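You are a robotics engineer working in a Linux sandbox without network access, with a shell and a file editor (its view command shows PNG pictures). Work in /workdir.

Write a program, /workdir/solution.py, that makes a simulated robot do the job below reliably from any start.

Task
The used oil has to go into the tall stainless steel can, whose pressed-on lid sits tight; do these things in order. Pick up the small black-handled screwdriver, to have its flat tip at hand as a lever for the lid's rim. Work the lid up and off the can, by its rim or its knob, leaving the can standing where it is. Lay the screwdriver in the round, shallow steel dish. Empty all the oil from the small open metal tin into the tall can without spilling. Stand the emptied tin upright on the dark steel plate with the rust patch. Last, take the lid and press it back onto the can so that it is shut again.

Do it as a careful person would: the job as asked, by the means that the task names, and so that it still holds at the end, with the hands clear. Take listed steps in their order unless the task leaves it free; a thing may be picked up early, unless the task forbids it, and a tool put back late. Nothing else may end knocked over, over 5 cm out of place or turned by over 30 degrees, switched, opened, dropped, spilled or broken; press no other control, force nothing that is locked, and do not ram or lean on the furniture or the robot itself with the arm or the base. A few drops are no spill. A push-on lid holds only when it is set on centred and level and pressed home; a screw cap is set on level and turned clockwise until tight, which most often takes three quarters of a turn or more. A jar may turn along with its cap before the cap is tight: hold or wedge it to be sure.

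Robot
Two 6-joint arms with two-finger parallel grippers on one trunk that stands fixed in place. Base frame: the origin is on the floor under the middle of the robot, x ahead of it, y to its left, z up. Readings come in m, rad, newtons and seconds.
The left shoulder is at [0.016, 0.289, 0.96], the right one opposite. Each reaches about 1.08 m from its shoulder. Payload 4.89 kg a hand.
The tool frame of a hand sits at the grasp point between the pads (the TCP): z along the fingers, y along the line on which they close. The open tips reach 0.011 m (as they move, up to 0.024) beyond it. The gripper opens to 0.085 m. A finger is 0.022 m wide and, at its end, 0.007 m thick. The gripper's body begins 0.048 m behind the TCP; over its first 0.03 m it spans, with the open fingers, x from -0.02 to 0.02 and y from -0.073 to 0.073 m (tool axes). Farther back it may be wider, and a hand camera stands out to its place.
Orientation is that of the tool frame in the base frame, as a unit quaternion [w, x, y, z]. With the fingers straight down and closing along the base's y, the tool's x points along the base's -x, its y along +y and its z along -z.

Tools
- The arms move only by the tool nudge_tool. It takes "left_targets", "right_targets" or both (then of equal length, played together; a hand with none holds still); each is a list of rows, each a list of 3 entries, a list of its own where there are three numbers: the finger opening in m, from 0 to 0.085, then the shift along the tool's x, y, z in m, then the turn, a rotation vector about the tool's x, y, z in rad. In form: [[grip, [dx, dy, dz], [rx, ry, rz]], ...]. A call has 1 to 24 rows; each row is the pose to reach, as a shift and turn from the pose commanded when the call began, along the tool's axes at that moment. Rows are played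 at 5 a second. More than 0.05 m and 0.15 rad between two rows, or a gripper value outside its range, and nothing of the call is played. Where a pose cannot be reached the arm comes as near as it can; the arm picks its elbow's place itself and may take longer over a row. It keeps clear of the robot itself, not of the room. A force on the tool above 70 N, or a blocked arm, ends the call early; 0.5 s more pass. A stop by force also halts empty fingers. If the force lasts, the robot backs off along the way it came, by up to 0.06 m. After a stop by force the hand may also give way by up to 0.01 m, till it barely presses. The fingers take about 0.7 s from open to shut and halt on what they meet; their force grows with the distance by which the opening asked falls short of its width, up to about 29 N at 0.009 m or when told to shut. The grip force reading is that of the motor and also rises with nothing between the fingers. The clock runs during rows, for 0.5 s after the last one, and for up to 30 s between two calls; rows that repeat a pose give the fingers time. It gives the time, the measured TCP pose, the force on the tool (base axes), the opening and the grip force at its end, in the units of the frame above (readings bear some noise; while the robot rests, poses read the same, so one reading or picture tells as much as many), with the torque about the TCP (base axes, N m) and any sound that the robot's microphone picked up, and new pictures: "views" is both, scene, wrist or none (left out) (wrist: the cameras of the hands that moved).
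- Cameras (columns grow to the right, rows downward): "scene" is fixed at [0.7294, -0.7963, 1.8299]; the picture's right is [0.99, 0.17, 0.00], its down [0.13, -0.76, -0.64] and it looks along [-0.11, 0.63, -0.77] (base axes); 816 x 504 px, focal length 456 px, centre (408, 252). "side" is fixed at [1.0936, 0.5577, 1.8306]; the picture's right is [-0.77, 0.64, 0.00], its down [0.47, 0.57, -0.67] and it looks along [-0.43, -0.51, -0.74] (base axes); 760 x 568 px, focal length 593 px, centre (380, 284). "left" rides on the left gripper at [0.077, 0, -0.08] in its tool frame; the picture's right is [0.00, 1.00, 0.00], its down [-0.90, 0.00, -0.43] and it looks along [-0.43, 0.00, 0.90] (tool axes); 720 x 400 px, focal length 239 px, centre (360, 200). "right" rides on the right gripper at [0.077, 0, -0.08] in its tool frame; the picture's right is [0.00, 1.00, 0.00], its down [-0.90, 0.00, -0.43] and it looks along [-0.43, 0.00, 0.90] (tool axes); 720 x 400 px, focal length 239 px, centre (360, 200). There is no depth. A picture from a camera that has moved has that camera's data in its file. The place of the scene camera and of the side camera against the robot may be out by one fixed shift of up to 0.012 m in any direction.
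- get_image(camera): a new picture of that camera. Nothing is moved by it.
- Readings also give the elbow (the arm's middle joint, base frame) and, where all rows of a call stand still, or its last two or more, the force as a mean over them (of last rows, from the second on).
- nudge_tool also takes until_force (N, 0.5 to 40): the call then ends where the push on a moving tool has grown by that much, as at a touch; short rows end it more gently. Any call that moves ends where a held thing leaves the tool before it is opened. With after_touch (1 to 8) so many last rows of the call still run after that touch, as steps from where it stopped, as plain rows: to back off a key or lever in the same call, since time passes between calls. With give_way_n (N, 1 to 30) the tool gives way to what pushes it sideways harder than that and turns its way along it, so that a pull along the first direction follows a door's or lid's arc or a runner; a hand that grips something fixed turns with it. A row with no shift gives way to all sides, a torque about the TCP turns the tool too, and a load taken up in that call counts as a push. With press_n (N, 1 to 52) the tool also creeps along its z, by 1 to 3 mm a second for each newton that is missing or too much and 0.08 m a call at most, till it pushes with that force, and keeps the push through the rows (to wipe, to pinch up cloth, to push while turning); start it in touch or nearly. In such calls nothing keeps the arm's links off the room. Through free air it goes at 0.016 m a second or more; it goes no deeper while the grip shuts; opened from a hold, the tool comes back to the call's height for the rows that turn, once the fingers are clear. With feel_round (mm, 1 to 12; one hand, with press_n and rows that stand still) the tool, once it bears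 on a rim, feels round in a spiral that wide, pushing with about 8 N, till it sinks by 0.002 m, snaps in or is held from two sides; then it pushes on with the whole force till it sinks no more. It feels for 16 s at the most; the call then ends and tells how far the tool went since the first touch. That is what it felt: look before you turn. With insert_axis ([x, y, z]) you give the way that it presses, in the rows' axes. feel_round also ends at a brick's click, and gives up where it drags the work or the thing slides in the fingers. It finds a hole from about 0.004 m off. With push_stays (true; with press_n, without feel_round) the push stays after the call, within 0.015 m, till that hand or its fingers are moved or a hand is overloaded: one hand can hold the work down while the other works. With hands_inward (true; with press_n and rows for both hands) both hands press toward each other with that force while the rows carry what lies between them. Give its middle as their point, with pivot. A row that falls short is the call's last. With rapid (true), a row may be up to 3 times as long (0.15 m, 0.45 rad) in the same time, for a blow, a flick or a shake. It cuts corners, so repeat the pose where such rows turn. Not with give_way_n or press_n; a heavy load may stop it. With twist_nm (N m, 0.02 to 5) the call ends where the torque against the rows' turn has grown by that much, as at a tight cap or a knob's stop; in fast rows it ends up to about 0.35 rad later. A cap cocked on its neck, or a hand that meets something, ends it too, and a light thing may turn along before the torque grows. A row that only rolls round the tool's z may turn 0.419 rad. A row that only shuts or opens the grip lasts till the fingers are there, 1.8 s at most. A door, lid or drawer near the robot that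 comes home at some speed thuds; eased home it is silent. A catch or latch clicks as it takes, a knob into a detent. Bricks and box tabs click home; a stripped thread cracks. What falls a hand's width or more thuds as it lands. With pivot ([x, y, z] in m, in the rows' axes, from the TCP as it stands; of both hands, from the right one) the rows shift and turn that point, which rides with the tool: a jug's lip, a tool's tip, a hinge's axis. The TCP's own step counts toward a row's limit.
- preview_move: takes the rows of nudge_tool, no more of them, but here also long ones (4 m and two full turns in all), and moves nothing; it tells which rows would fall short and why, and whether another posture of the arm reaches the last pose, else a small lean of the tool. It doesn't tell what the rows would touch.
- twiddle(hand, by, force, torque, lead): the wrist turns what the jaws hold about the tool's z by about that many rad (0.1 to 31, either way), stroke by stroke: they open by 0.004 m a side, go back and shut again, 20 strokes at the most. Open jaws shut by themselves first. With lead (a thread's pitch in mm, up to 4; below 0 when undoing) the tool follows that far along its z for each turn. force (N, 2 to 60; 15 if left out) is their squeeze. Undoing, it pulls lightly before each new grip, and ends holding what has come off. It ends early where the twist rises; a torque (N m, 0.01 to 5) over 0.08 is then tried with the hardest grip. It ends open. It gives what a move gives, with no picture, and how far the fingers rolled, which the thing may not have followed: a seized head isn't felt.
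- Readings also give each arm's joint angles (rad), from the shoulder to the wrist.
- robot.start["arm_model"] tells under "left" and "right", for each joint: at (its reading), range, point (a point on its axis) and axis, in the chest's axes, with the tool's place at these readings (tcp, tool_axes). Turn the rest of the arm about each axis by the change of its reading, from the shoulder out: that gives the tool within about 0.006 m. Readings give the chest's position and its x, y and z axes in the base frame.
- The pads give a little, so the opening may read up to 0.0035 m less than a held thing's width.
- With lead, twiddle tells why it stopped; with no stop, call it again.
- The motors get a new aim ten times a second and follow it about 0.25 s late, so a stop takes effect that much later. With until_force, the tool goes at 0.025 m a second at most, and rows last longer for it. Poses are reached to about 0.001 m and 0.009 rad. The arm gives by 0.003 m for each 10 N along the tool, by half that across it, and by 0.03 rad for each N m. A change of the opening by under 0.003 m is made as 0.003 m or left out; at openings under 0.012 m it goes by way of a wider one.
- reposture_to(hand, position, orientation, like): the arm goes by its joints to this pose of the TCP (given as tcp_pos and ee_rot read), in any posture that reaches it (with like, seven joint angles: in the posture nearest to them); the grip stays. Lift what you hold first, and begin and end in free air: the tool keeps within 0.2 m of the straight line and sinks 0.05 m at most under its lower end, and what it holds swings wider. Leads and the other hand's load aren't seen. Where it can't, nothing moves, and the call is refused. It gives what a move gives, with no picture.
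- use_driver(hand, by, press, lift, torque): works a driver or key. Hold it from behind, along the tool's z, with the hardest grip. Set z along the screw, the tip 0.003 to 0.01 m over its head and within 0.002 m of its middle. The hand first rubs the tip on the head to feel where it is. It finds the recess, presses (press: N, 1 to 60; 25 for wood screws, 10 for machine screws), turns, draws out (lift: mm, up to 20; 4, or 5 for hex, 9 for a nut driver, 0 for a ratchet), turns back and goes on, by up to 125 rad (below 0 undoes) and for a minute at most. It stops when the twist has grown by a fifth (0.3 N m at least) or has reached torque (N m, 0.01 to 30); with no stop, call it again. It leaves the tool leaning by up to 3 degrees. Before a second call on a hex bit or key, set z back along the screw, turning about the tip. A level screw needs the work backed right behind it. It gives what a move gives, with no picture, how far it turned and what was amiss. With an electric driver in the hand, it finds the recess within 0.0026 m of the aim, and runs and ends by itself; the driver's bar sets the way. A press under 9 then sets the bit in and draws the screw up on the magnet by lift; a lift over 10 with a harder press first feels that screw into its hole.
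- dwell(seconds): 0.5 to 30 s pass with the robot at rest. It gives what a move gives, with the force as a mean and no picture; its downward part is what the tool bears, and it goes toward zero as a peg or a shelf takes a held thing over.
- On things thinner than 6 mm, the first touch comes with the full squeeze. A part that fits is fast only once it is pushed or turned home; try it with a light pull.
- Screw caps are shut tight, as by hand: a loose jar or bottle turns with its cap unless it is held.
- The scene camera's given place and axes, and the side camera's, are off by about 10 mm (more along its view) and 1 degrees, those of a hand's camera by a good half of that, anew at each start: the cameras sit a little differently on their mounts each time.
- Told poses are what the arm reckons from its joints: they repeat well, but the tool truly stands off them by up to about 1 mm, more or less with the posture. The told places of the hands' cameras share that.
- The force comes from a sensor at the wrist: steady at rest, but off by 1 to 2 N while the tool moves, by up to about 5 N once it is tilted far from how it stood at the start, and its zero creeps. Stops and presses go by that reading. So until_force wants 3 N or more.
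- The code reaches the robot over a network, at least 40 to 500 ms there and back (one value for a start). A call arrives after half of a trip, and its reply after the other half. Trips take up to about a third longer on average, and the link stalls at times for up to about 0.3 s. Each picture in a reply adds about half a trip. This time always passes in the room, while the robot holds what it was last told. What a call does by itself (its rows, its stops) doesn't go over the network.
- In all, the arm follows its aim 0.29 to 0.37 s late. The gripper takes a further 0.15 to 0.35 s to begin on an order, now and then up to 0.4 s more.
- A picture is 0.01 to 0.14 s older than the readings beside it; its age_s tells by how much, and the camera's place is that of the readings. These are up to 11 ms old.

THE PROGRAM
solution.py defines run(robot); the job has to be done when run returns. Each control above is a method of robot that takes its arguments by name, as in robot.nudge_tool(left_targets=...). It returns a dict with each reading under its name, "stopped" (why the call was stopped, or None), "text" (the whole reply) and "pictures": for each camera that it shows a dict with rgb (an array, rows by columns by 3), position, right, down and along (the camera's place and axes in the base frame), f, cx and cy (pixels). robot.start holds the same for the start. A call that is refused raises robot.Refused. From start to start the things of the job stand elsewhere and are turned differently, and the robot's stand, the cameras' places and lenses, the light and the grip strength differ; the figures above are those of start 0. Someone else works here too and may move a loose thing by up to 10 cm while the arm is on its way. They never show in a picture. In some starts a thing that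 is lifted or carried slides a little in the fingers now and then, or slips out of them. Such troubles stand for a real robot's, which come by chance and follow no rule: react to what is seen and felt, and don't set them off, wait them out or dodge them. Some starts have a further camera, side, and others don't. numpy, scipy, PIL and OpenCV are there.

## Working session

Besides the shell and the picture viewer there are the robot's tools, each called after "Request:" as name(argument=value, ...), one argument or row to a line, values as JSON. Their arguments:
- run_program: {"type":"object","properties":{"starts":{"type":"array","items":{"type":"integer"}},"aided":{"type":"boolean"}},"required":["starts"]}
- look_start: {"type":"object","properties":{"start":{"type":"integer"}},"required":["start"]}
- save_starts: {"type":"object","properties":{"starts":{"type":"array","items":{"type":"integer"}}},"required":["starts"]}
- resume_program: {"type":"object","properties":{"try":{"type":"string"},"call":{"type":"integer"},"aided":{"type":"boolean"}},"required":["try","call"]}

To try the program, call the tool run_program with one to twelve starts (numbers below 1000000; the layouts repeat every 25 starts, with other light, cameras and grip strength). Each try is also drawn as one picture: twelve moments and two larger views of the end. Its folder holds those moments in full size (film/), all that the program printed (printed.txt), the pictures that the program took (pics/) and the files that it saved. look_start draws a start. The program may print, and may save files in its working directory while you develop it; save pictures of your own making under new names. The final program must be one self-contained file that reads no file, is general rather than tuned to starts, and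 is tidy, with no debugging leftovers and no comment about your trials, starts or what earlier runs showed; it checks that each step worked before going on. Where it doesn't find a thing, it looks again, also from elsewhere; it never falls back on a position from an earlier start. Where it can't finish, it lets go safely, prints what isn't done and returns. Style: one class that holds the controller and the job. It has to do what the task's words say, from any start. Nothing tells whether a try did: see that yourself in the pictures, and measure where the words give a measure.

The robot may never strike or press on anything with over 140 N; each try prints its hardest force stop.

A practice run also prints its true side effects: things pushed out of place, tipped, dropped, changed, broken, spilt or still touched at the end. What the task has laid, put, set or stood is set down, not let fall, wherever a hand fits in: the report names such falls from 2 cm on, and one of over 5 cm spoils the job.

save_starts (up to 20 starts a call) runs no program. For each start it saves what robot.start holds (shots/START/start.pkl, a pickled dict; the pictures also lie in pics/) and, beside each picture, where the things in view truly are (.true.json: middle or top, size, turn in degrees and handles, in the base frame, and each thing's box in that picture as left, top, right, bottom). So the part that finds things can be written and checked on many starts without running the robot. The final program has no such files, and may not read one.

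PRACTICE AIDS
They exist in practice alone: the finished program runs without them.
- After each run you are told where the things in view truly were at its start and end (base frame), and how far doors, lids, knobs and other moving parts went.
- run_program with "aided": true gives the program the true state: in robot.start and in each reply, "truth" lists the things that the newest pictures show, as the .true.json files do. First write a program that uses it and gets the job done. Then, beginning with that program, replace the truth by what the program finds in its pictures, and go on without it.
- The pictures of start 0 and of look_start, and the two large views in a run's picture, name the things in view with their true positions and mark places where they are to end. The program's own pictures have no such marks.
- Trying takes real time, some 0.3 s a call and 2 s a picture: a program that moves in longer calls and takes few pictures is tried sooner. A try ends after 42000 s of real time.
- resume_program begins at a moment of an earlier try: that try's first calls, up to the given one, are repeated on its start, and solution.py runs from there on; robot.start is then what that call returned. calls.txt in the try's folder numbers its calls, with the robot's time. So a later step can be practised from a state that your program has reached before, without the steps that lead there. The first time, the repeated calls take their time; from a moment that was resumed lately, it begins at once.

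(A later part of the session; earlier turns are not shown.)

```bash
cd /workdir; cat > mont.py <<'E'
import sys,cv2,numpy as np
def mont(files,cols,w,out,labels=None):
    ims=[]
    for i,f in enumerate(files):
        im=cv2.imread(f) if isinstance(f,str) else f
        s=w/im.shape[1]
        im=cv2.resize(im,(w,int(im.shape[0]*s)),interpolation=cv2.INTER_AREA if s<1 else cv2.INTER_CUBIC)
        if labels: cv2.putText(im,str(labels[i]),(4,14),0,0.5,(0,255,255),1)
        ims.append(im)
    h=max(i.shape[0] for i in ims)
    rows=(len(ims)+cols-1)//cols
    M=np.zeros((rows*h,cols*w,3),np.uint8)
    for k,im in enumerate(ims):
        r,c=divmod(k,cols); M[r*h:r*h+im.shape[0],c*w:c*w+w]=im
    cv2.imwrite(out,M)
if __name__=='__main__':
    mont(sys.argv[4:],int(sys.argv[2]),int(sys.argv[3]),sys.argv[1],[f.split('/')[-1][:-4] for f in sys.argv[4:]])
E
mkdir -p v; python3 -c "
from mont import *
mont([f'shots/{s}/pics/000_scene.png' for s in range(1,7)],2,816,'v/a.png',list(range(1,7)))
mont([f'shots/{s}/pics/000_scene.png' for s in range(7,19)],3,600,'v/b.png',list(range(7,19)))
"
```

```text
(no output)
```

View /workdir/v/a.png

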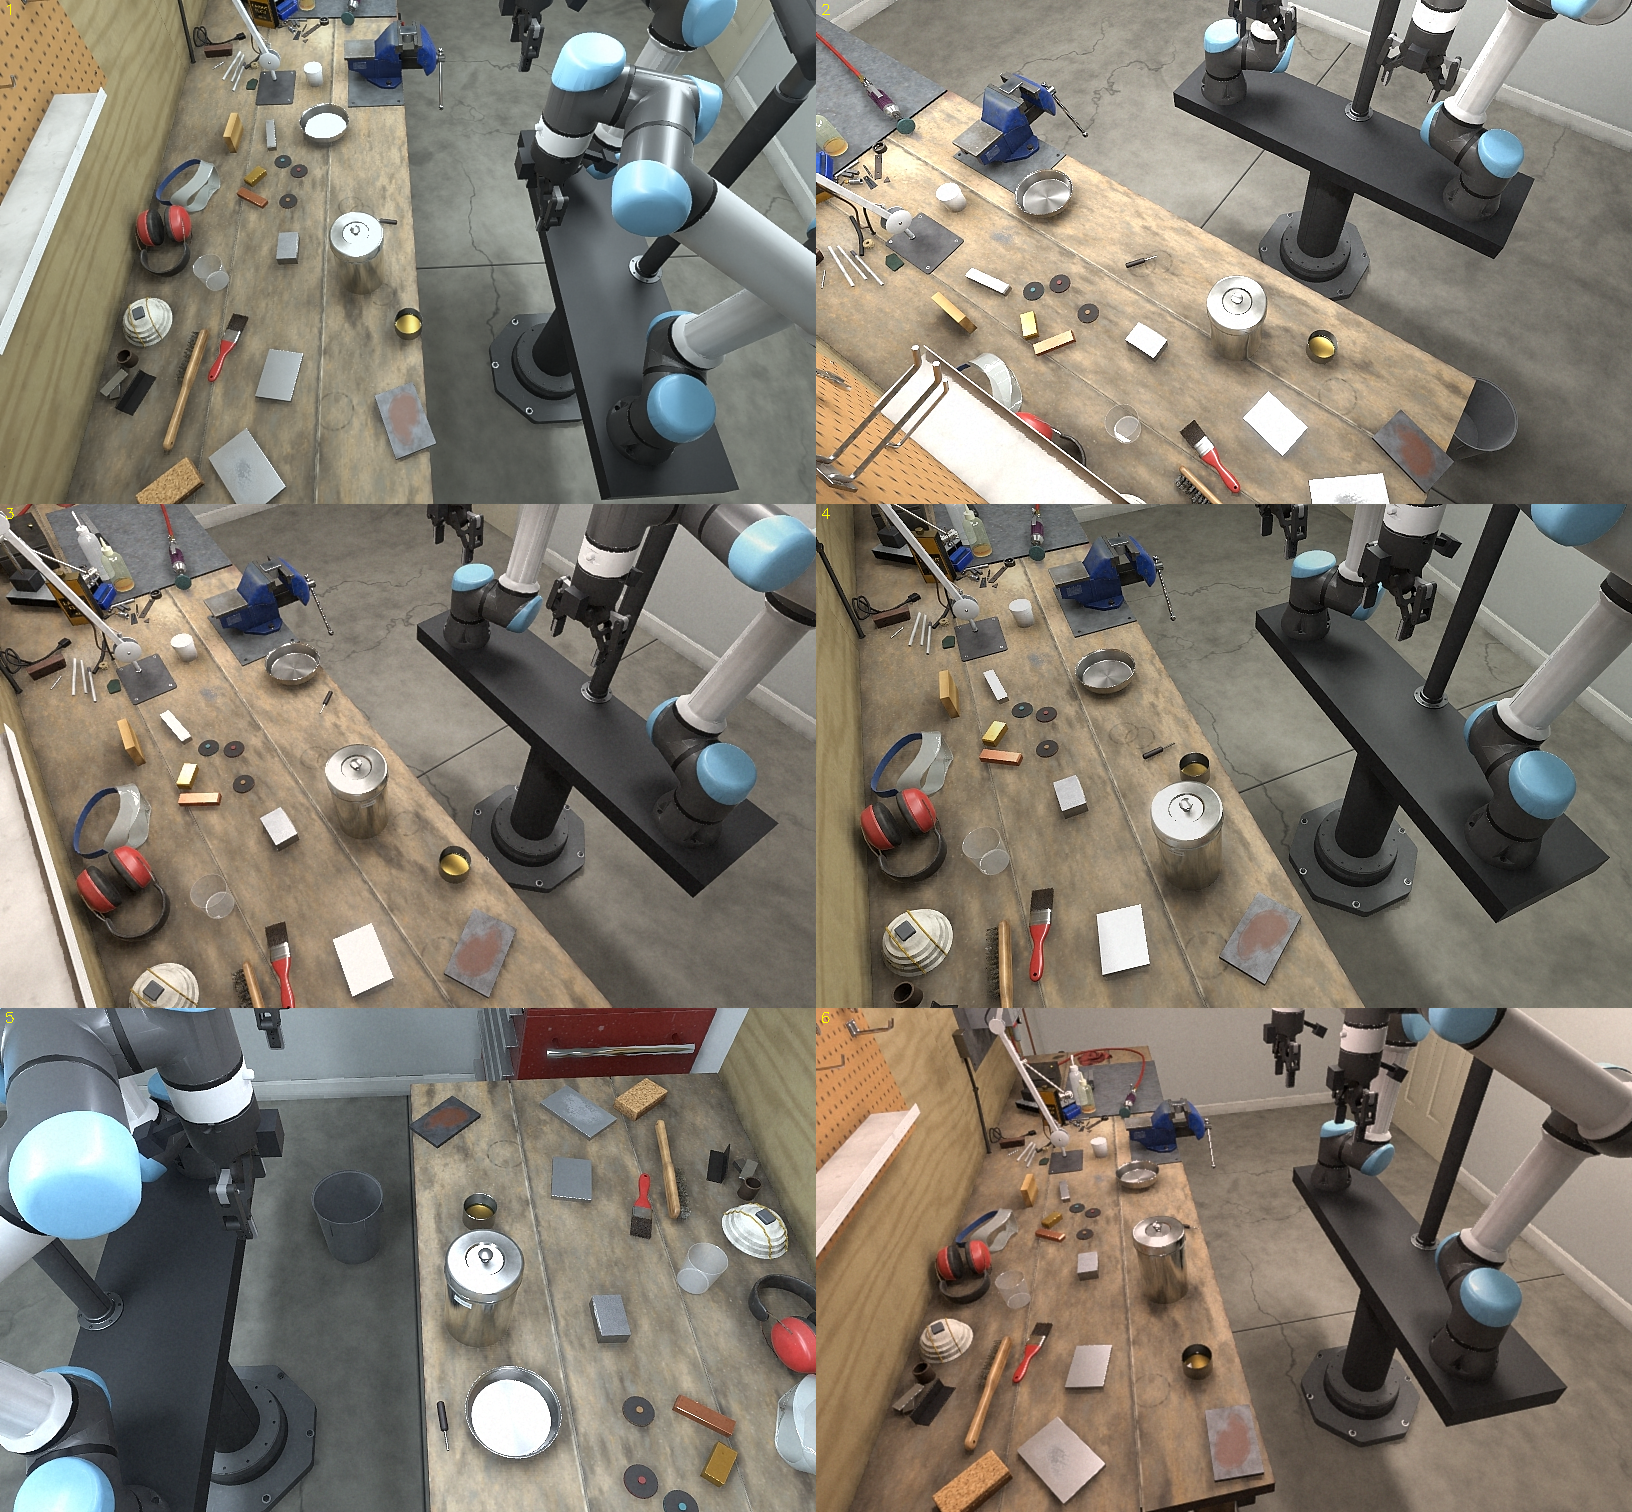

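View /workdir/v/b.png

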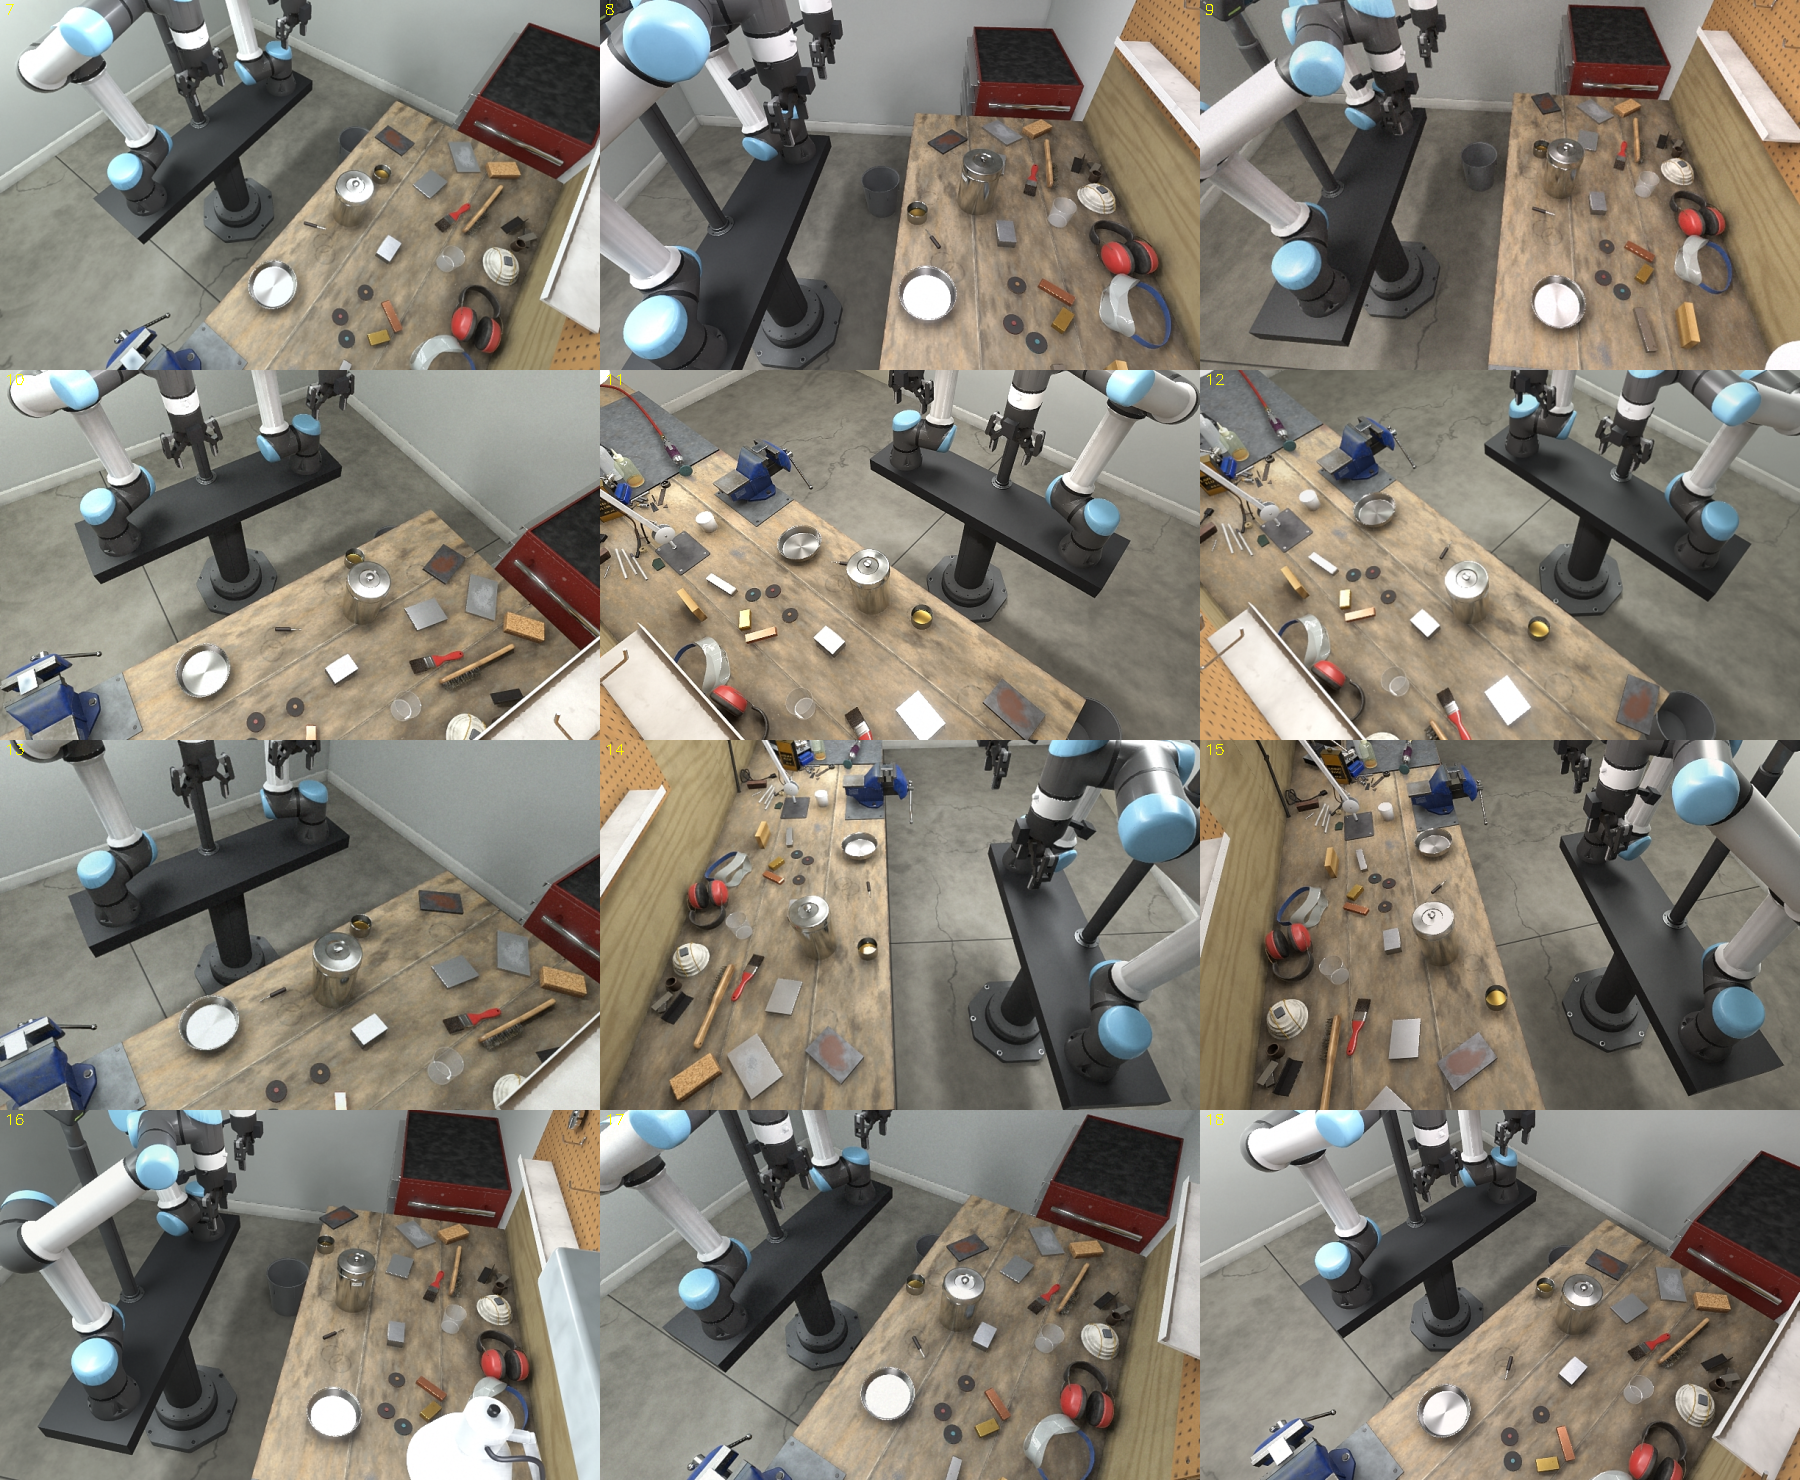

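```bash
cd /workdir; python3 -c "
from mont import *
import json
ims=[]
for s,c in [(0,'side'),(4,'scene'),(5,'scene'),(5,'side'),(21,'scene'),(20,'scene'),(26,'scene'),(8,'side')]:
    im=cv2.imread(f'shots/{s}/pics/000_{c}.png')
    for t in json.load(open(f'shots/{s}/pics/000_{c}.true.json'))['things']:
        if t['name']=='stainless rag can':
            b=t['box']; cx=(b[0]+b[2])//2; cy=(b[1]+b[3])//2-15
            ims.append(im[max(cy-70,0):cy+70,cx-60:cx+60])
mont(ims,4,420,'v/a.png')
"
```

```text
(no output)
```

View /workdir/v/a.png

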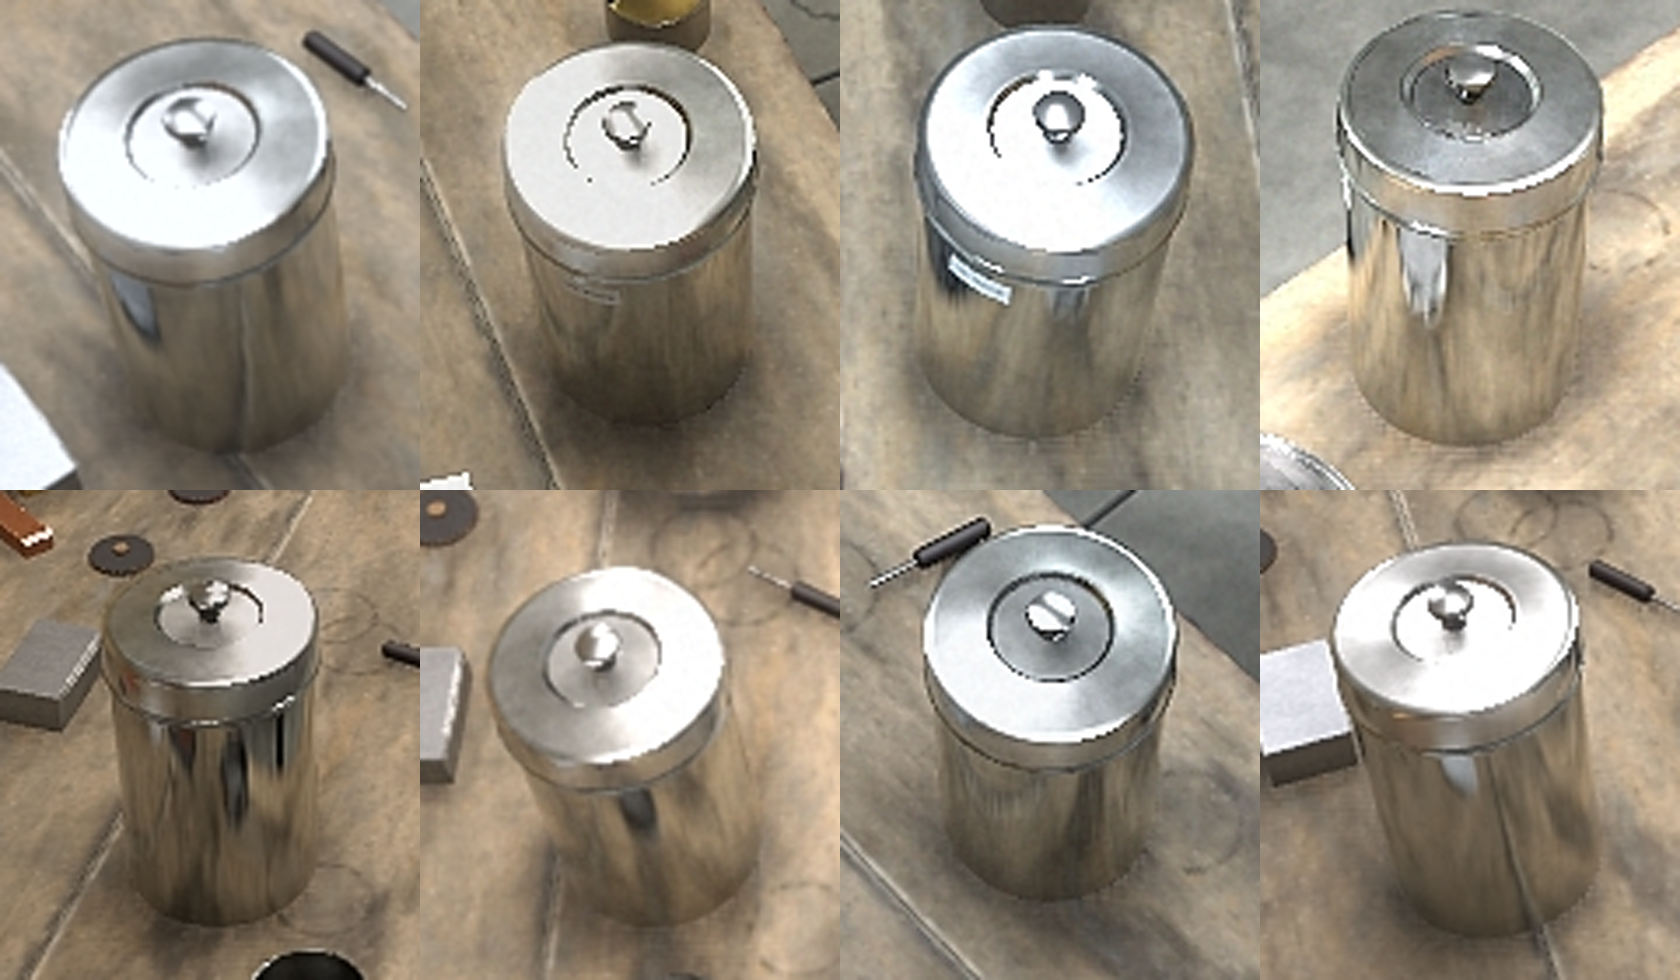

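```bash
cd /workdir; cat > kin.py <<'E'
import numpy as np, pickle
from scipy.spatial.transform import Rotation as Rot
from scipy.optimize import least_squares
D=pickle.load(open('/workdir/shots/0/start.pkl','rb'))
AM=D['arm_model']; CH=np.array([0,0,0.96])
J=[0,1,3,4,5,6]
def fk(h,q,pts=False):
    m=AM[h]; R=np.eye(3); t=np.zeros(3); P=[]
    for k,j in enumerate(J):
        a=np.array(m['axis'][j]); a/=np.linalg.norm(a); p=np.array(m['point'][j])
        P.append(R@p+t+CH)
        Rj=Rot.from_rotvec(a*(q[k]-m['at'][j])).as_matrix()
        t=t+R@(p-Rj@p); R=R@Rj
    pos=R@np.array(m['tcp'])+t+CH; Rt=R@np.array(m['tool_axes']).T
    return (pos,Rt,np.array(P)) if pts else (pos,Rt)
def q0(h): return np.array(AM[h]['at'])[J]
def ik(h,p,R,q=None):
    rg=np.array(AM[h]['range'])[J]
    q=q0(h) if q is None else q
    def f(q):
        a,b=fk(h,q); return np.r_[a-p,0.2*Rot.from_matrix(b@R.T).as_rotvec()]
    r=least_squares(f,np.clip(q,rg[:,0]+1e-3,rg[:,1]-1e-3),bounds=(rg[:,0],rg[:,1]))
    return r.x,np.linalg.norm(r.fun)
def aim(az,tilt,roll=0):
    "fingers lean by tilt from straight down toward azimuth az; camera on the robot's side/below at roll 0"
    return (Rot.from_euler('z',az,degrees=True)*Rot.from_euler('y',180-tilt,degrees=True)*Rot.from_euler('z',roll,degrees=True)).as_matrix()
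if __name__=='__main__':
    np.set_printoptions(precision=3,suppress=True)
    print(aim(0,0),aim(0,45))
    for h in('left','right'):
        print(h,fk(h,q0(h),True))
        for j,r in enumerate(AM[h]['range']): print(j,r)
E
python3 kin.py
```

```text
[[-1.  0.  0.]
 [ 0.  1.  0.]
 [-0.  0. -1.]] [[-0.707  0.     0.707]
 [ 0.     1.     0.   ]
 [-0.707  0.    -0.707]]
left (array([0.342, 0.183, 1.313]), array([[-1.   , -0.001,  0.   ],
       [-0.001,  1.   ,  0.   ],
       [-0.   ,  0.   , -1.   ]]), array([[ 0.06 ,  0.42 ,  0.96 ],
       [ 0.016,  0.289,  0.96 ],
       [-0.04 ,  0.447,  1.372],
       [ 0.288,  0.335,  1.555],
       [ 0.248,  0.215,  1.555],
       [ 0.342,  0.183,  1.455]]))
0 [-2.96706, 2.96706]
1 [-1.65806, 1.95477]
2 [0.0, 0.0]
3 [0.03491, 2.86234]
4 [-1.15192, 4.76475]
5 [-2.96706, 2.96706]
6 [-3.05433, 3.05433]
right (array([ 0.351, -0.165,  1.313]), array([[-1.   ,  0.001,  0.   ],
       [ 0.001,  1.   ,  0.   ],
       [-0.   ,  0.   , -1.   ]]), array([[ 0.06 , -0.42 ,  0.96 ],
       [ 0.011, -0.291,  0.96 ],
       [-0.023, -0.444,  1.376],
       [ 0.303, -0.32 ,  1.555],
       [ 0.258, -0.201,  1.555],
       [ 0.351, -0.165,  1.455]]))
0 [-2.96706, 2.96706]
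1 [-1.65806, 1.95477]
2 [0.0, 0.0]
3 [0.03491, 2.86234]
4 [-1.15192, 4.76475]
5 [-2.96706, 2.96706]
6 [-3.05433, 3.05433]
```

```bash
cd /workdir; cat > lib.py <<'E'
import numpy as np, cv2, pickle
from scipy.spatial.transform import Rotation as Rot
np.set_printoptions(precision=4,suppress=True,linewidth=200)
UP=np.array([0,0,1.0])
def aim(az,tilt,roll=0):
    return (Rot.from_euler('z',az,degrees=True)*Rot.from_euler('y',180-tilt,degrees=True)*Rot.from_euler('z',roll,degrees=True)).as_matrix()
def hd(a): return np.array([np.cos(np.radians(a)),np.sin(np.radians(a)),0])
def rv(R): return Rot.from_matrix(R).as_rotvec()
def ex(v): return Rot.from_rotvec(v).as_matrix()
class B:
    def __init__(s,robot):
        s.r=robot; s.last=robot.start; s.cmd={}; s.grip={}; s.truth={}; s.n=0
        s.note(robot.start)
        for h in('left','right'):
            s.cmd[h]=s.pose(h); s.grip[h]=0.085
    def note(s,r):
        s.last=r
        t=r.get('truth')
        if t:
            if isinstance(t,dict): t=t.get('things',t)
            for x in t: s.truth[x['name']]=x
        return r
    def T(s,n):
        for k,v in s.truth.items():
            if n in k and not (n=='can' and 'lid' in k): return np.array(v['centre'],float)
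    def TT(s,n):
        for k,v in s.truth.items():
            if n in k and not (n=='can' and 'lid' in k): return v
    def pose(s,h):
        q=s.last[h+'_ee_rot']
        return np.array(s.last[h+'_tcp_pos']),Rot.from_quat([q[1],q[2],q[3],q[0]]).as_matrix()
    def F(s,h): return np.array(s.last[h+'_ft_force'])
    def show(s,h,tag=''):
        p,R=s.pose(h)
        print(tag,h,'t',s.last['time_s'],'p',p,'err',(p-s.cmd[h][0])*1000,'rerr',rv(R@s.cmd[h][1].T),'F',s.F(h),'M',s.last[h+'_wrist_torque'],'gap',s.last[h+'_finger_gap'],s.last[h+'_grip_force'],'stop',s.last['stopped'],[l for l in s.last['text'].split('\n') if 'sound' in l.lower() or 'heard' in l.lower()])
    def rows(s,h,way):
        p0,R0=s.cmd[h]
        return [[float(g),(R0.T@(p-p0)).tolist(),rv(R0.T@R).tolist()] for p,R,g in way]
    def line(s,h,p=None,R=None,g=None,step=0.04,turn=0.12,n=1,frm=None):
        p0,R0=frm or s.cmd[h]
        p=p0 if p is None else np.array(p,float); R=R0 if R is None else R
        g=s.grip[h] if g is None else g
        w=rv(R@R0.T)
        n=max(n,int(np.ceil(max(np.linalg.norm(p-p0)/step,np.linalg.norm(w)/turn))))
        return [(p0+(p-p0)*k/n,ex(w*k/n)@R0,g) for k in range(1,n+1)]
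    def play(s,ways,views='none',**kw):
        n=max(len(w) for w in ways.values())
        ways={h:w+[w[-1]]*(n-len(w)) for h,w in ways.items()}
        for i in range(0,n,24):
            a={h+'_targets':s.rows(h,w[i:i+24]) for h,w in ways.items()}
            if views!='none' and i+24>=n: a['views']=views
            r=s.note(s.r.nudge_tool(**a,**kw))
            for h,w in ways.items():
                e=w[i:i+24][-1]; s.grip[h]=e[2]
                s.cmd[h]=s.pose(h) if (r['stopped'] or 'press_n' in kw or 'give_way_n' in kw) else (e[0],e[1])
            if r['stopped']: break
        return r
    def go(s,h,p=None,R=None,g=None,step=0.04,turn=0.12,n=1,views='none',**kw):
        return s.play({h:s.line(h,p,R,g,step,turn,n)},views,**kw)
    def by(s,h,d,**kw): return s.go(h,s.cmd[h][0]+np.array(d),**kw)
    def pic(s,c,name=None):
        r=s.r.get_image(camera=c); 
        t=r.get('truth')
        if t:
            if isinstance(t,dict): t=t.get('things',t)
            for x in t: s.truth[x['name']]=x
        return r['pictures'][c]
E
cat > e1.py <<'E'
def run(robot):
    b=B(robot)
    print(robot.start.get('truth'))
    can=b.T('can'); 
    az=30
    R=aim(az,70,0)
    b.go('right',[0.55,-0.2,1.25],aim(az,45,0),views='wrist'); b.show('right')
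    print(b.last['text'], b.last.keys())
    p=can+UP*0.15-hd(az)*0.16
    b.go('right',p,R,views='wrist'); b.show('right')
    R=aim(az,65,0)
    p=can+UP*0.135-hd(az)*0.085
    b.go('right',p,R,views='wrist'); b.show('right')
    p=can+UP*0.1-hd(az)*0.1
    b.go('right',p,aim(az,65,0),views='wrist'); b.show('right')
    b.go('right',[0.6,-0.2,1.2],aim(az,20,0),views='wrist'); b.show('right')
    sd=b.T('screwdriver')
    b.go('right',sd+[-0.03,0,0.06],aim(0,0,0),views='wrist'); b.show('right')
    b.go('right',sd+[-0.03,0,0.16],aim(0,0,0),views='wrist'); b.show('right')
    b.go('right',b.T('dish')+[-0.03,0,0.12],aim(0,0,0),views='wrist'); b.show('right')
    b.go('left',b.T('tin')+[-0.05,0,0.2],aim(0,0,0),views='wrist'); b.show('left')
    b.go('left',b.T('tin')+[-0.03,0,0.07],aim(0,0,0),views='wrist'); b.show('left')
    b.go('left',b.T('plate')+[-0.03,0,0.12],aim(0,0,0),views='wrist'); b.show('left')
    print(robot.get_image(camera='left')['text'])
E
cat lib.py e1.py > solution.py
```

```text
(no output)
```

Request:
run_program(
  starts=[0],
  aided=true,
)

```text
start 0: the program ran to its end; ended at 25 s after 12 calls; force stops 0; side effects: none; picture: runs/003_start0/film.png
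truly, at the start (base frame, m): small screwdriver middle [0.696, -0.101, 0.886], turned 99.0 degrees; stainless rag can middle [0.851, 0.011, 0.971], turned 83.0 degrees; steel parts dish middle [0.757, -0.436, 0.901], turned -166.0 degrees; open oil tin middle [0.725, 0.203, 0.901], turned -106.0 degrees; rusty steel plate middle [0.752, 0.38, 0.885], turned 12.0 degrees; rag can lid middle [0.851, 0.011, 1.064], turned 83.0 degrees
truly, at the end (base frame, m): small screwdriver middle [0.696, -0.101, 0.886], turned 99.0 degrees; stainless rag can middle [0.851, 0.011, 0.971], turned 83.0 degrees; steel parts dish middle [0.757, -0.436, 0.901], turned -166.0 degrees; open oil tin middle [0.725, 0.203, 0.901], turned -106.0 degrees; rusty steel plate middle [0.752, 0.38, 0.885], turned 12.0 degrees; rag can lid middle [0.851, 0.011, 1.064], turned 83.0 degrees; bright steel plate middle [0.975, 0.325, 0.886], turned -101.0 degrees; aluminium workpiece middle [0.63, -0.715, 1.023], turned -90.0 degrees; vice jaw middle [0.618, -0.713, 0.955], slid to -0.0004 (shut -0.036, open 0.07); medium buffing disc middle [0.972, -0.285, 0.885], turned -90.0 degrees; chalk jar lid middle [0.943, -0.679, 0.933], turned -90.0 degrees; vice tommy bar middle [0.521, -0.67, 0.882], slid to -0.0 (shut 0.0, open 0.132); fine buffing disc middle [1.022, -0.325, 0.885], turned -90.0 degrees; chalk dust jar middle [0.943, -0.679, 0.909], turned -90.0 degrees; vice handle middle [0.524, -0.713, 0.933], turned to -39.4 degrees (shut 0.0, open 360.0); scratched aluminium plate middle [1.025, 0.525, 0.886], turned -52.0 degrees
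truly, parts that move: vice jaw slides from -36 (shut) to 70 (open) mm: -0.4 at the start, -0.4 to -0.4 on the way, -0.4 at the end; vice tommy bar slides from 0 (shut) to 132 (open) mm: -0 at the start, -0 to -0 on the way, -0 at the end; vice handle turns from 0 (shut) to 360 (open) degrees: -39.4 at the start, -39.4 to -39.4 on the way, -39.4 at the end
tcp_pos: [0.5495, -0.1998, 1.25]
right_ee_rot: [0.369, -0.24, 0.893, 0.099]
right_ft_force: [1.8, 1.5, 1.4]
right_wrist_torque: [-0.26, 0.32, 0.01]
right_finger_gap: 0.0851
right_grip_force: 0.1
right_joint angles: [0.002, -0.3, 0.0, 1.897, 2.307, 1.211, -0.387]
right_elbow: [-0.0661, -0.4129, 1.366]
right joints allow a turn about the tool's z of: [3.316, -2.618]
chest position: [0.0002, -0.0, 0.96]
chest axes: [[1.0, 0.0, -0.0001], [0.0, 1.0, 0.0], [0.0001, 0.0, 1.0]] dict_keys(['stopped', 'text', 'time_s', 'left_tcp_pos', 'left_ee_rot', 'left_ft_force', 'left_wrist_torque', 'left_finger_gap', 'left_grip_force', 'left_joint angles', 'left_elbow', 'right_tcp_pos', 'right_ee_rot', 'right_ft_force', 'right_wrist_torque', 'right_finger_gap', 'right_grip_force', 'right_joint angles', 'right_elbow', "right joints allow a turn about the tool's z of", 'chest position', 'chest axes', 'truth', 'pictures'])
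 right t 4.5 p [ 0.7122 -0.0688  1.1209] err [-0.2359  0.2    -0.1   ] rerr [-0.0015  0.0051 -0.0049] F [2.3 1.8 1.7] M [-0.22, 0.38, 0.03] gap 0.0851 0.0 stop None []
 right t 5.6 p [ 0.7776 -0.0318  1.1064] err [ 0.2122 -0.3     0.4   ] rerr [-0.0015 -0.     -0.0017] F [2.3 1.3 1.6] M [-0.21, 0.37, 0.08] gap 0.0851 0.2 stop None []
 right t 6.6 p [ 0.7644 -0.0392  1.0714] err [ 0.0025 -0.2     0.4   ] rerr [ 0.0002 -0.0024 -0.0032] F [2.8 1.5 1.9] M [-0.22, 0.46, 0.1] gap 0.0851 0.1 stop None []
 right t 9.6 p [ 0.6008 -0.1999  1.2002] err [0.8 0.1 0.2] rerr [ 0.003  -0.0019 -0.0013] F [0.9 0.6 0.3] M [-0.1, 0.15, 0.02] gap 0.0851 0.0 stop None []
 right t 12.8 p [ 0.667  -0.1009  0.9466] err [1.  0.1 0.6] rerr [ 0.002  0.002 -0.004] F [ 0.6  0.1 -0.3] M [-0.01, 0.1, 0.0] gap 0.0851 0.1 stop None []
 right t 15.1 p [ 0.6662 -0.1013  1.0455] err [ 0.2 -0.3 -0.5] rerr [ 0.002  0.002 -0.002] F [0.  0.1 0. ] M [-0.02, 0.03, -0.01] gap 0.0851 0.1 stop None []
 right t 18.5 p [ 0.7267 -0.4352  1.0213] err [-0.3  0.8  0.3] rerr [ 0.002  0.002 -0.002] F [-0.4  0.  -0.4] M [0.01, -0.03, 0.01] gap 0.0851 0.2 stop None []
 left t 21.2 p [0.675  0.2031 1.1005] err [ 0.   0.1 -0.5] rerr [0.    0.002 0.   ] F [-0.2 -0.2  0.6] M [0.0, -0.02, 0.0] gap 0.0851 0.0 stop None []
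 left t 22.8 p [0.6947 0.2032 0.9712] err [-0.3  0.2  0.2] rerr [0. 0. 0.] F [-0.2 -0.1  0.3] M [0.01, -0.02, 0.01] gap 0.0851 0.0 stop None []
 left t 24.5 p [0.7212 0.3805 1.0053] err [-0.8  0.5  0.3] rerr [-0.002  0.    -0.   ] F [-0.2  0.  -0.6] M [0.0, -0.04, -0.01] gap 0.0851 0.1 stop None []
taken
```

```bash
cd /workdir; ls -R runs/003_start0; cat runs/003_start0/calls.txt | cut -c1-200; head -c 1500 runs/003_start0/printed.txt
```

```text
runs/003_start0:
calls.txt
film
film.png
pics
printed.txt
solution.py

runs/003_start0/film:
00_0s.png
01_0s.png
02_6s.png
03_6s.png
04_13s.png
05_13s.png
06_19s.png
07_19s.png
08_25s.png
09_25s.png
10_25s.png
11_25s.png

runs/003_start0/pics:
000_left.json
000_left.png
000_right.json
000_right.png
000_scene.json
000_scene.png
000_side.json
000_side.png
001_right.json
001_right.png
002_right.json
002_right.png
003_right.json
003_right.png
005_right.json
005_right.png
006_right.json
006_right.png
007_right.json
007_right.png
009_right.json
009_right.png
010_right.json
010_right.png
012_left.json
012_left.png
013_left.json
013_left.png
014_left.json
014_left.png
016_left.json
016_left.png
1 2.3 s nudge_tool
2 4.5 s nudge_tool
3 5.6 s nudge_tool
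4 6.6 s nudge_tool
5 9.6 s nudge_tool
6 12.8 s nudge_tool
7 15.1 s nudge_tool
8 18.5 s nudge_tool
9 21.2 s nudge_tool
10 22.8 s nudge_tool
11 24.5 s nudge_tool
12 24.6 s get_image
[{'name': 'small screwdriver', 'centre': [0.696, -0.101, 0.886], 'size': [0.081, 0.013, 0.013], 'yaw': 99.0, 'tilt': 0, 'foot_top_z': [0.88, 0.893]}, {'name': 'stainless rag can', 'centre': [0.851, 0.011, 0.971], 'size': [0.117, 0.117, 0.182], 'yaw': 83.0, 'tilt': 0, 'foot_top_z': [0.88, 1.062]}, {'name': 'steel parts dish', 'centre': [0.757, -0.436, 0.901], 'size': [0.15, 0.146, 0.042], 'yaw': -166.0, 'tilt': 0, 'foot_top_z': [0.88, 0.922]}, {'name': 'open oil tin', 'centre': [0.725, 0.203, 0.901], 'size': [0.066, 0.066, 0.042], 'yaw': -106.0, 'tilt': 0, 'foot_top_z': [0.88, 0.922]}, {'name': 'rusty steel plate', 'centre': [0.752, 0.38, 0.885], 'size': [0.14, 0.09, 0.01], 'yaw': 12.0, 'tilt': 0, 'foot_top_z': [0.88, 0.89]}, {'name': 'rag can lid', 'centre': [0.851, 0.011, 1.064], 'size': [0.126, 0.126, 0.044], 'yaw': 83.0, 'tilt': 0, 'foot_top_z': [1.042, 1.086], 'handles': [[0.851, 0.011, 1.08]]}]
 right t 2.3 p [ 0.5495 -0.1998  1.25  ] err [-0.5  0.2  0. ] rerr [-0.0012  0.0014  0.0014] F [1.8 1.5 1.4] M [-0.26, 0.32, 0.01] gap 0.0851 0.1 stop None []
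time_s: 2.3
left_tcp_pos: [0.3425, 0.1831, 1.3133]
left_ee_rot: [0.0, 0.0, 1.0, 0.0]
left_ft_force: [0.5, -0.1, -0.2]
left_wrist_torque: [0.01, 0.07, 0.01]
left_finger_gap: 0.0851
left_grip_force: 0.0
left_joint angles: [0.326, -0.246, 0.0, 1.332, 1.086, 1.571, 0.326]
left_elbow: [-0.04, 0.4471, 1.3721]
right_tcp_pos: [0.5495, -0.1998, 1.25]
right_ee_rot: [0.369, -0.24, 0.893, 0.099]
right_ft_force: [1.8, 1.5, 1.4]
right_wri
```

```bash
cd /workdir; P=runs/003_start0/pics; python3 -c "
from mont import *
P='$P/'
f=[P+x+'.png' for x in ['002_right','003_right','005_right','007_right','010_right','012_left','013_left','014_left']]
mont([cv2.imread(x)[::-1,::-1].copy() for x in f],2,900,'v/a.png')"
```

```text
(no output)
```

View /workdir/v/a.png

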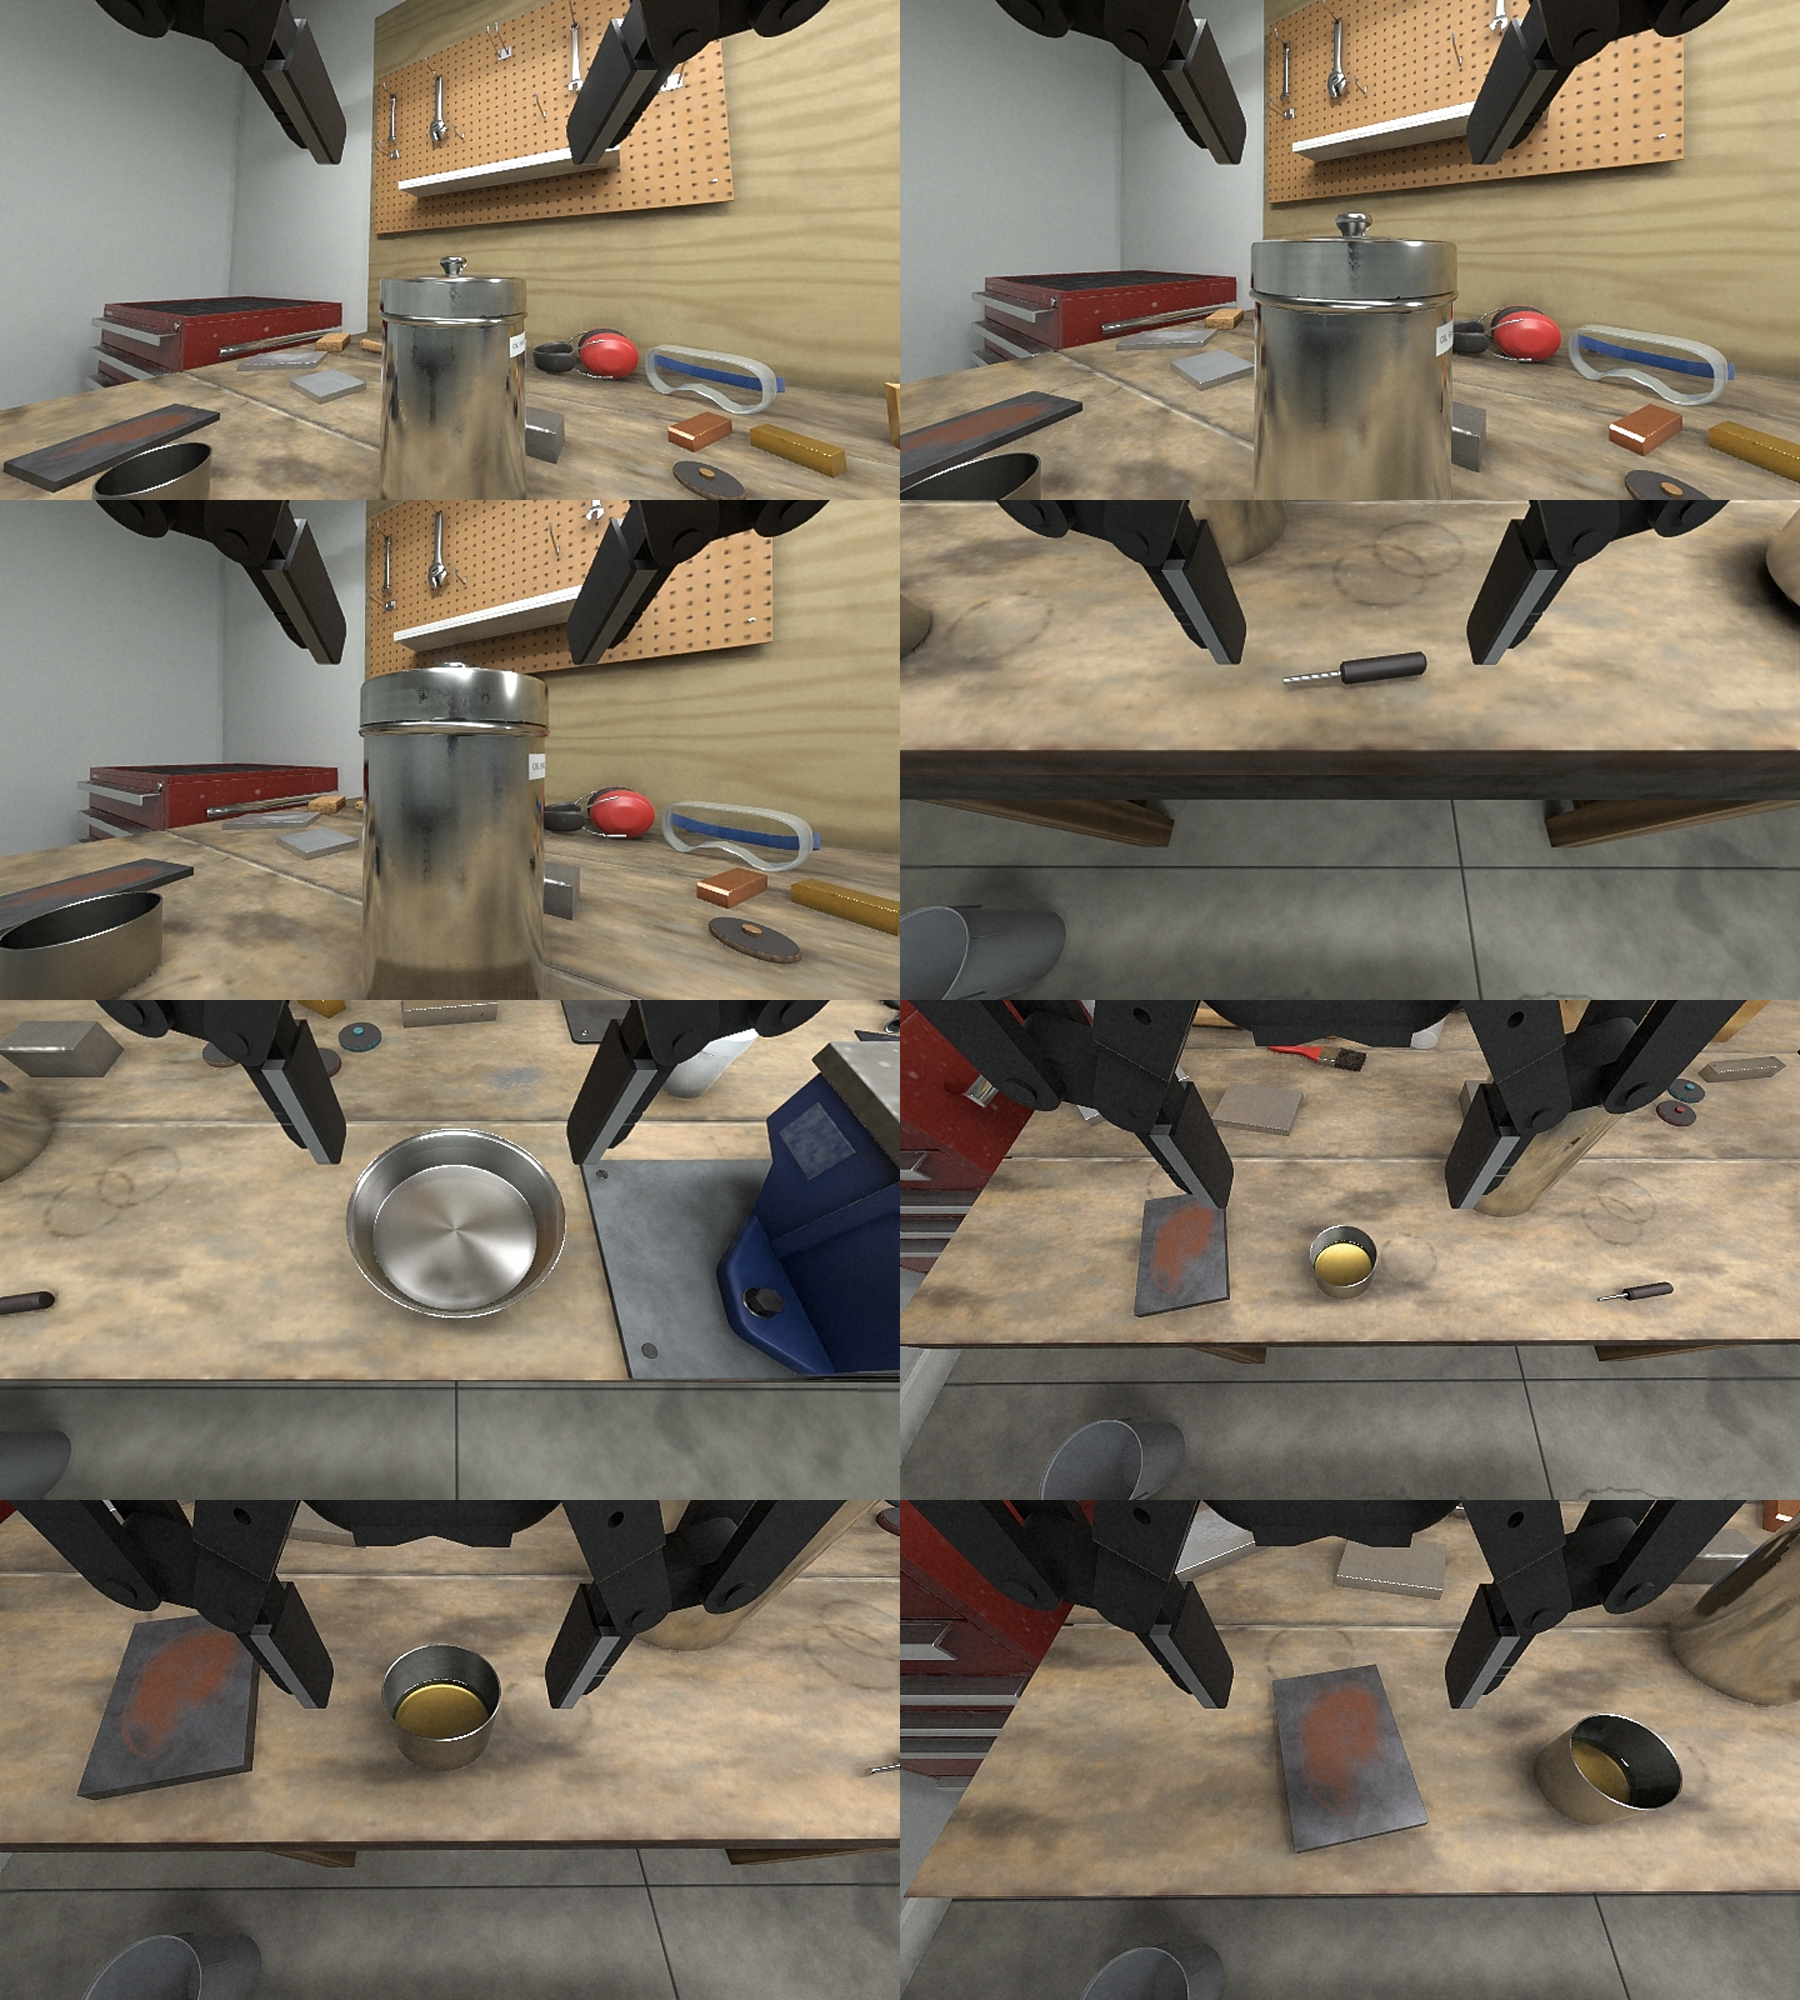

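```bash
cd /workdir; cat > e2.py <<'E'
def run(robot):
    b=B(robot)
    can=b.T('can'); 
    az=-25; h='left'
    R=aim(az,45,0)
    knob=np.array([can[0],can[1],1.082])
    z=R[:,2]
    # right hand looks from the side
    b.play({'right':b.line('right',can+UP*0.14-hd(60)*0.16,aim(60,65,0)),'left':b.line('left',knob-z*0.08+UP*0.03,R,0.05)})
    p=knob-z*0.012+UP*0.004
    b.go(h,p,step=0.02,views='wrist'); b.show(h)
    b.pic('right')
    b.go(h,g=0.0,n=3,views='wrist'); b.show(h)
    b.pic('right')
    for i in range(10):
        b.by(h,[0,0,0.002],n=2); b.show(h,i)
        if i%3==2:
            b.pic('right'); print(b.TT('can'),b.TT('lid'))
    b.by(h,[0,0,0.01],n=2); b.show(h,i)
    b.pic('right'); print(b.TT('can'),b.TT('lid'))
    b.by(h,[0,0,-0.03],step=0.003,until_force=10); b.show(h,i)
    b.go(h,g=0.05,n=3)
    b.by(h,[0,0,0.05])
E
cat lib.py e2.py > solution.py
```

```text
(no output)
```

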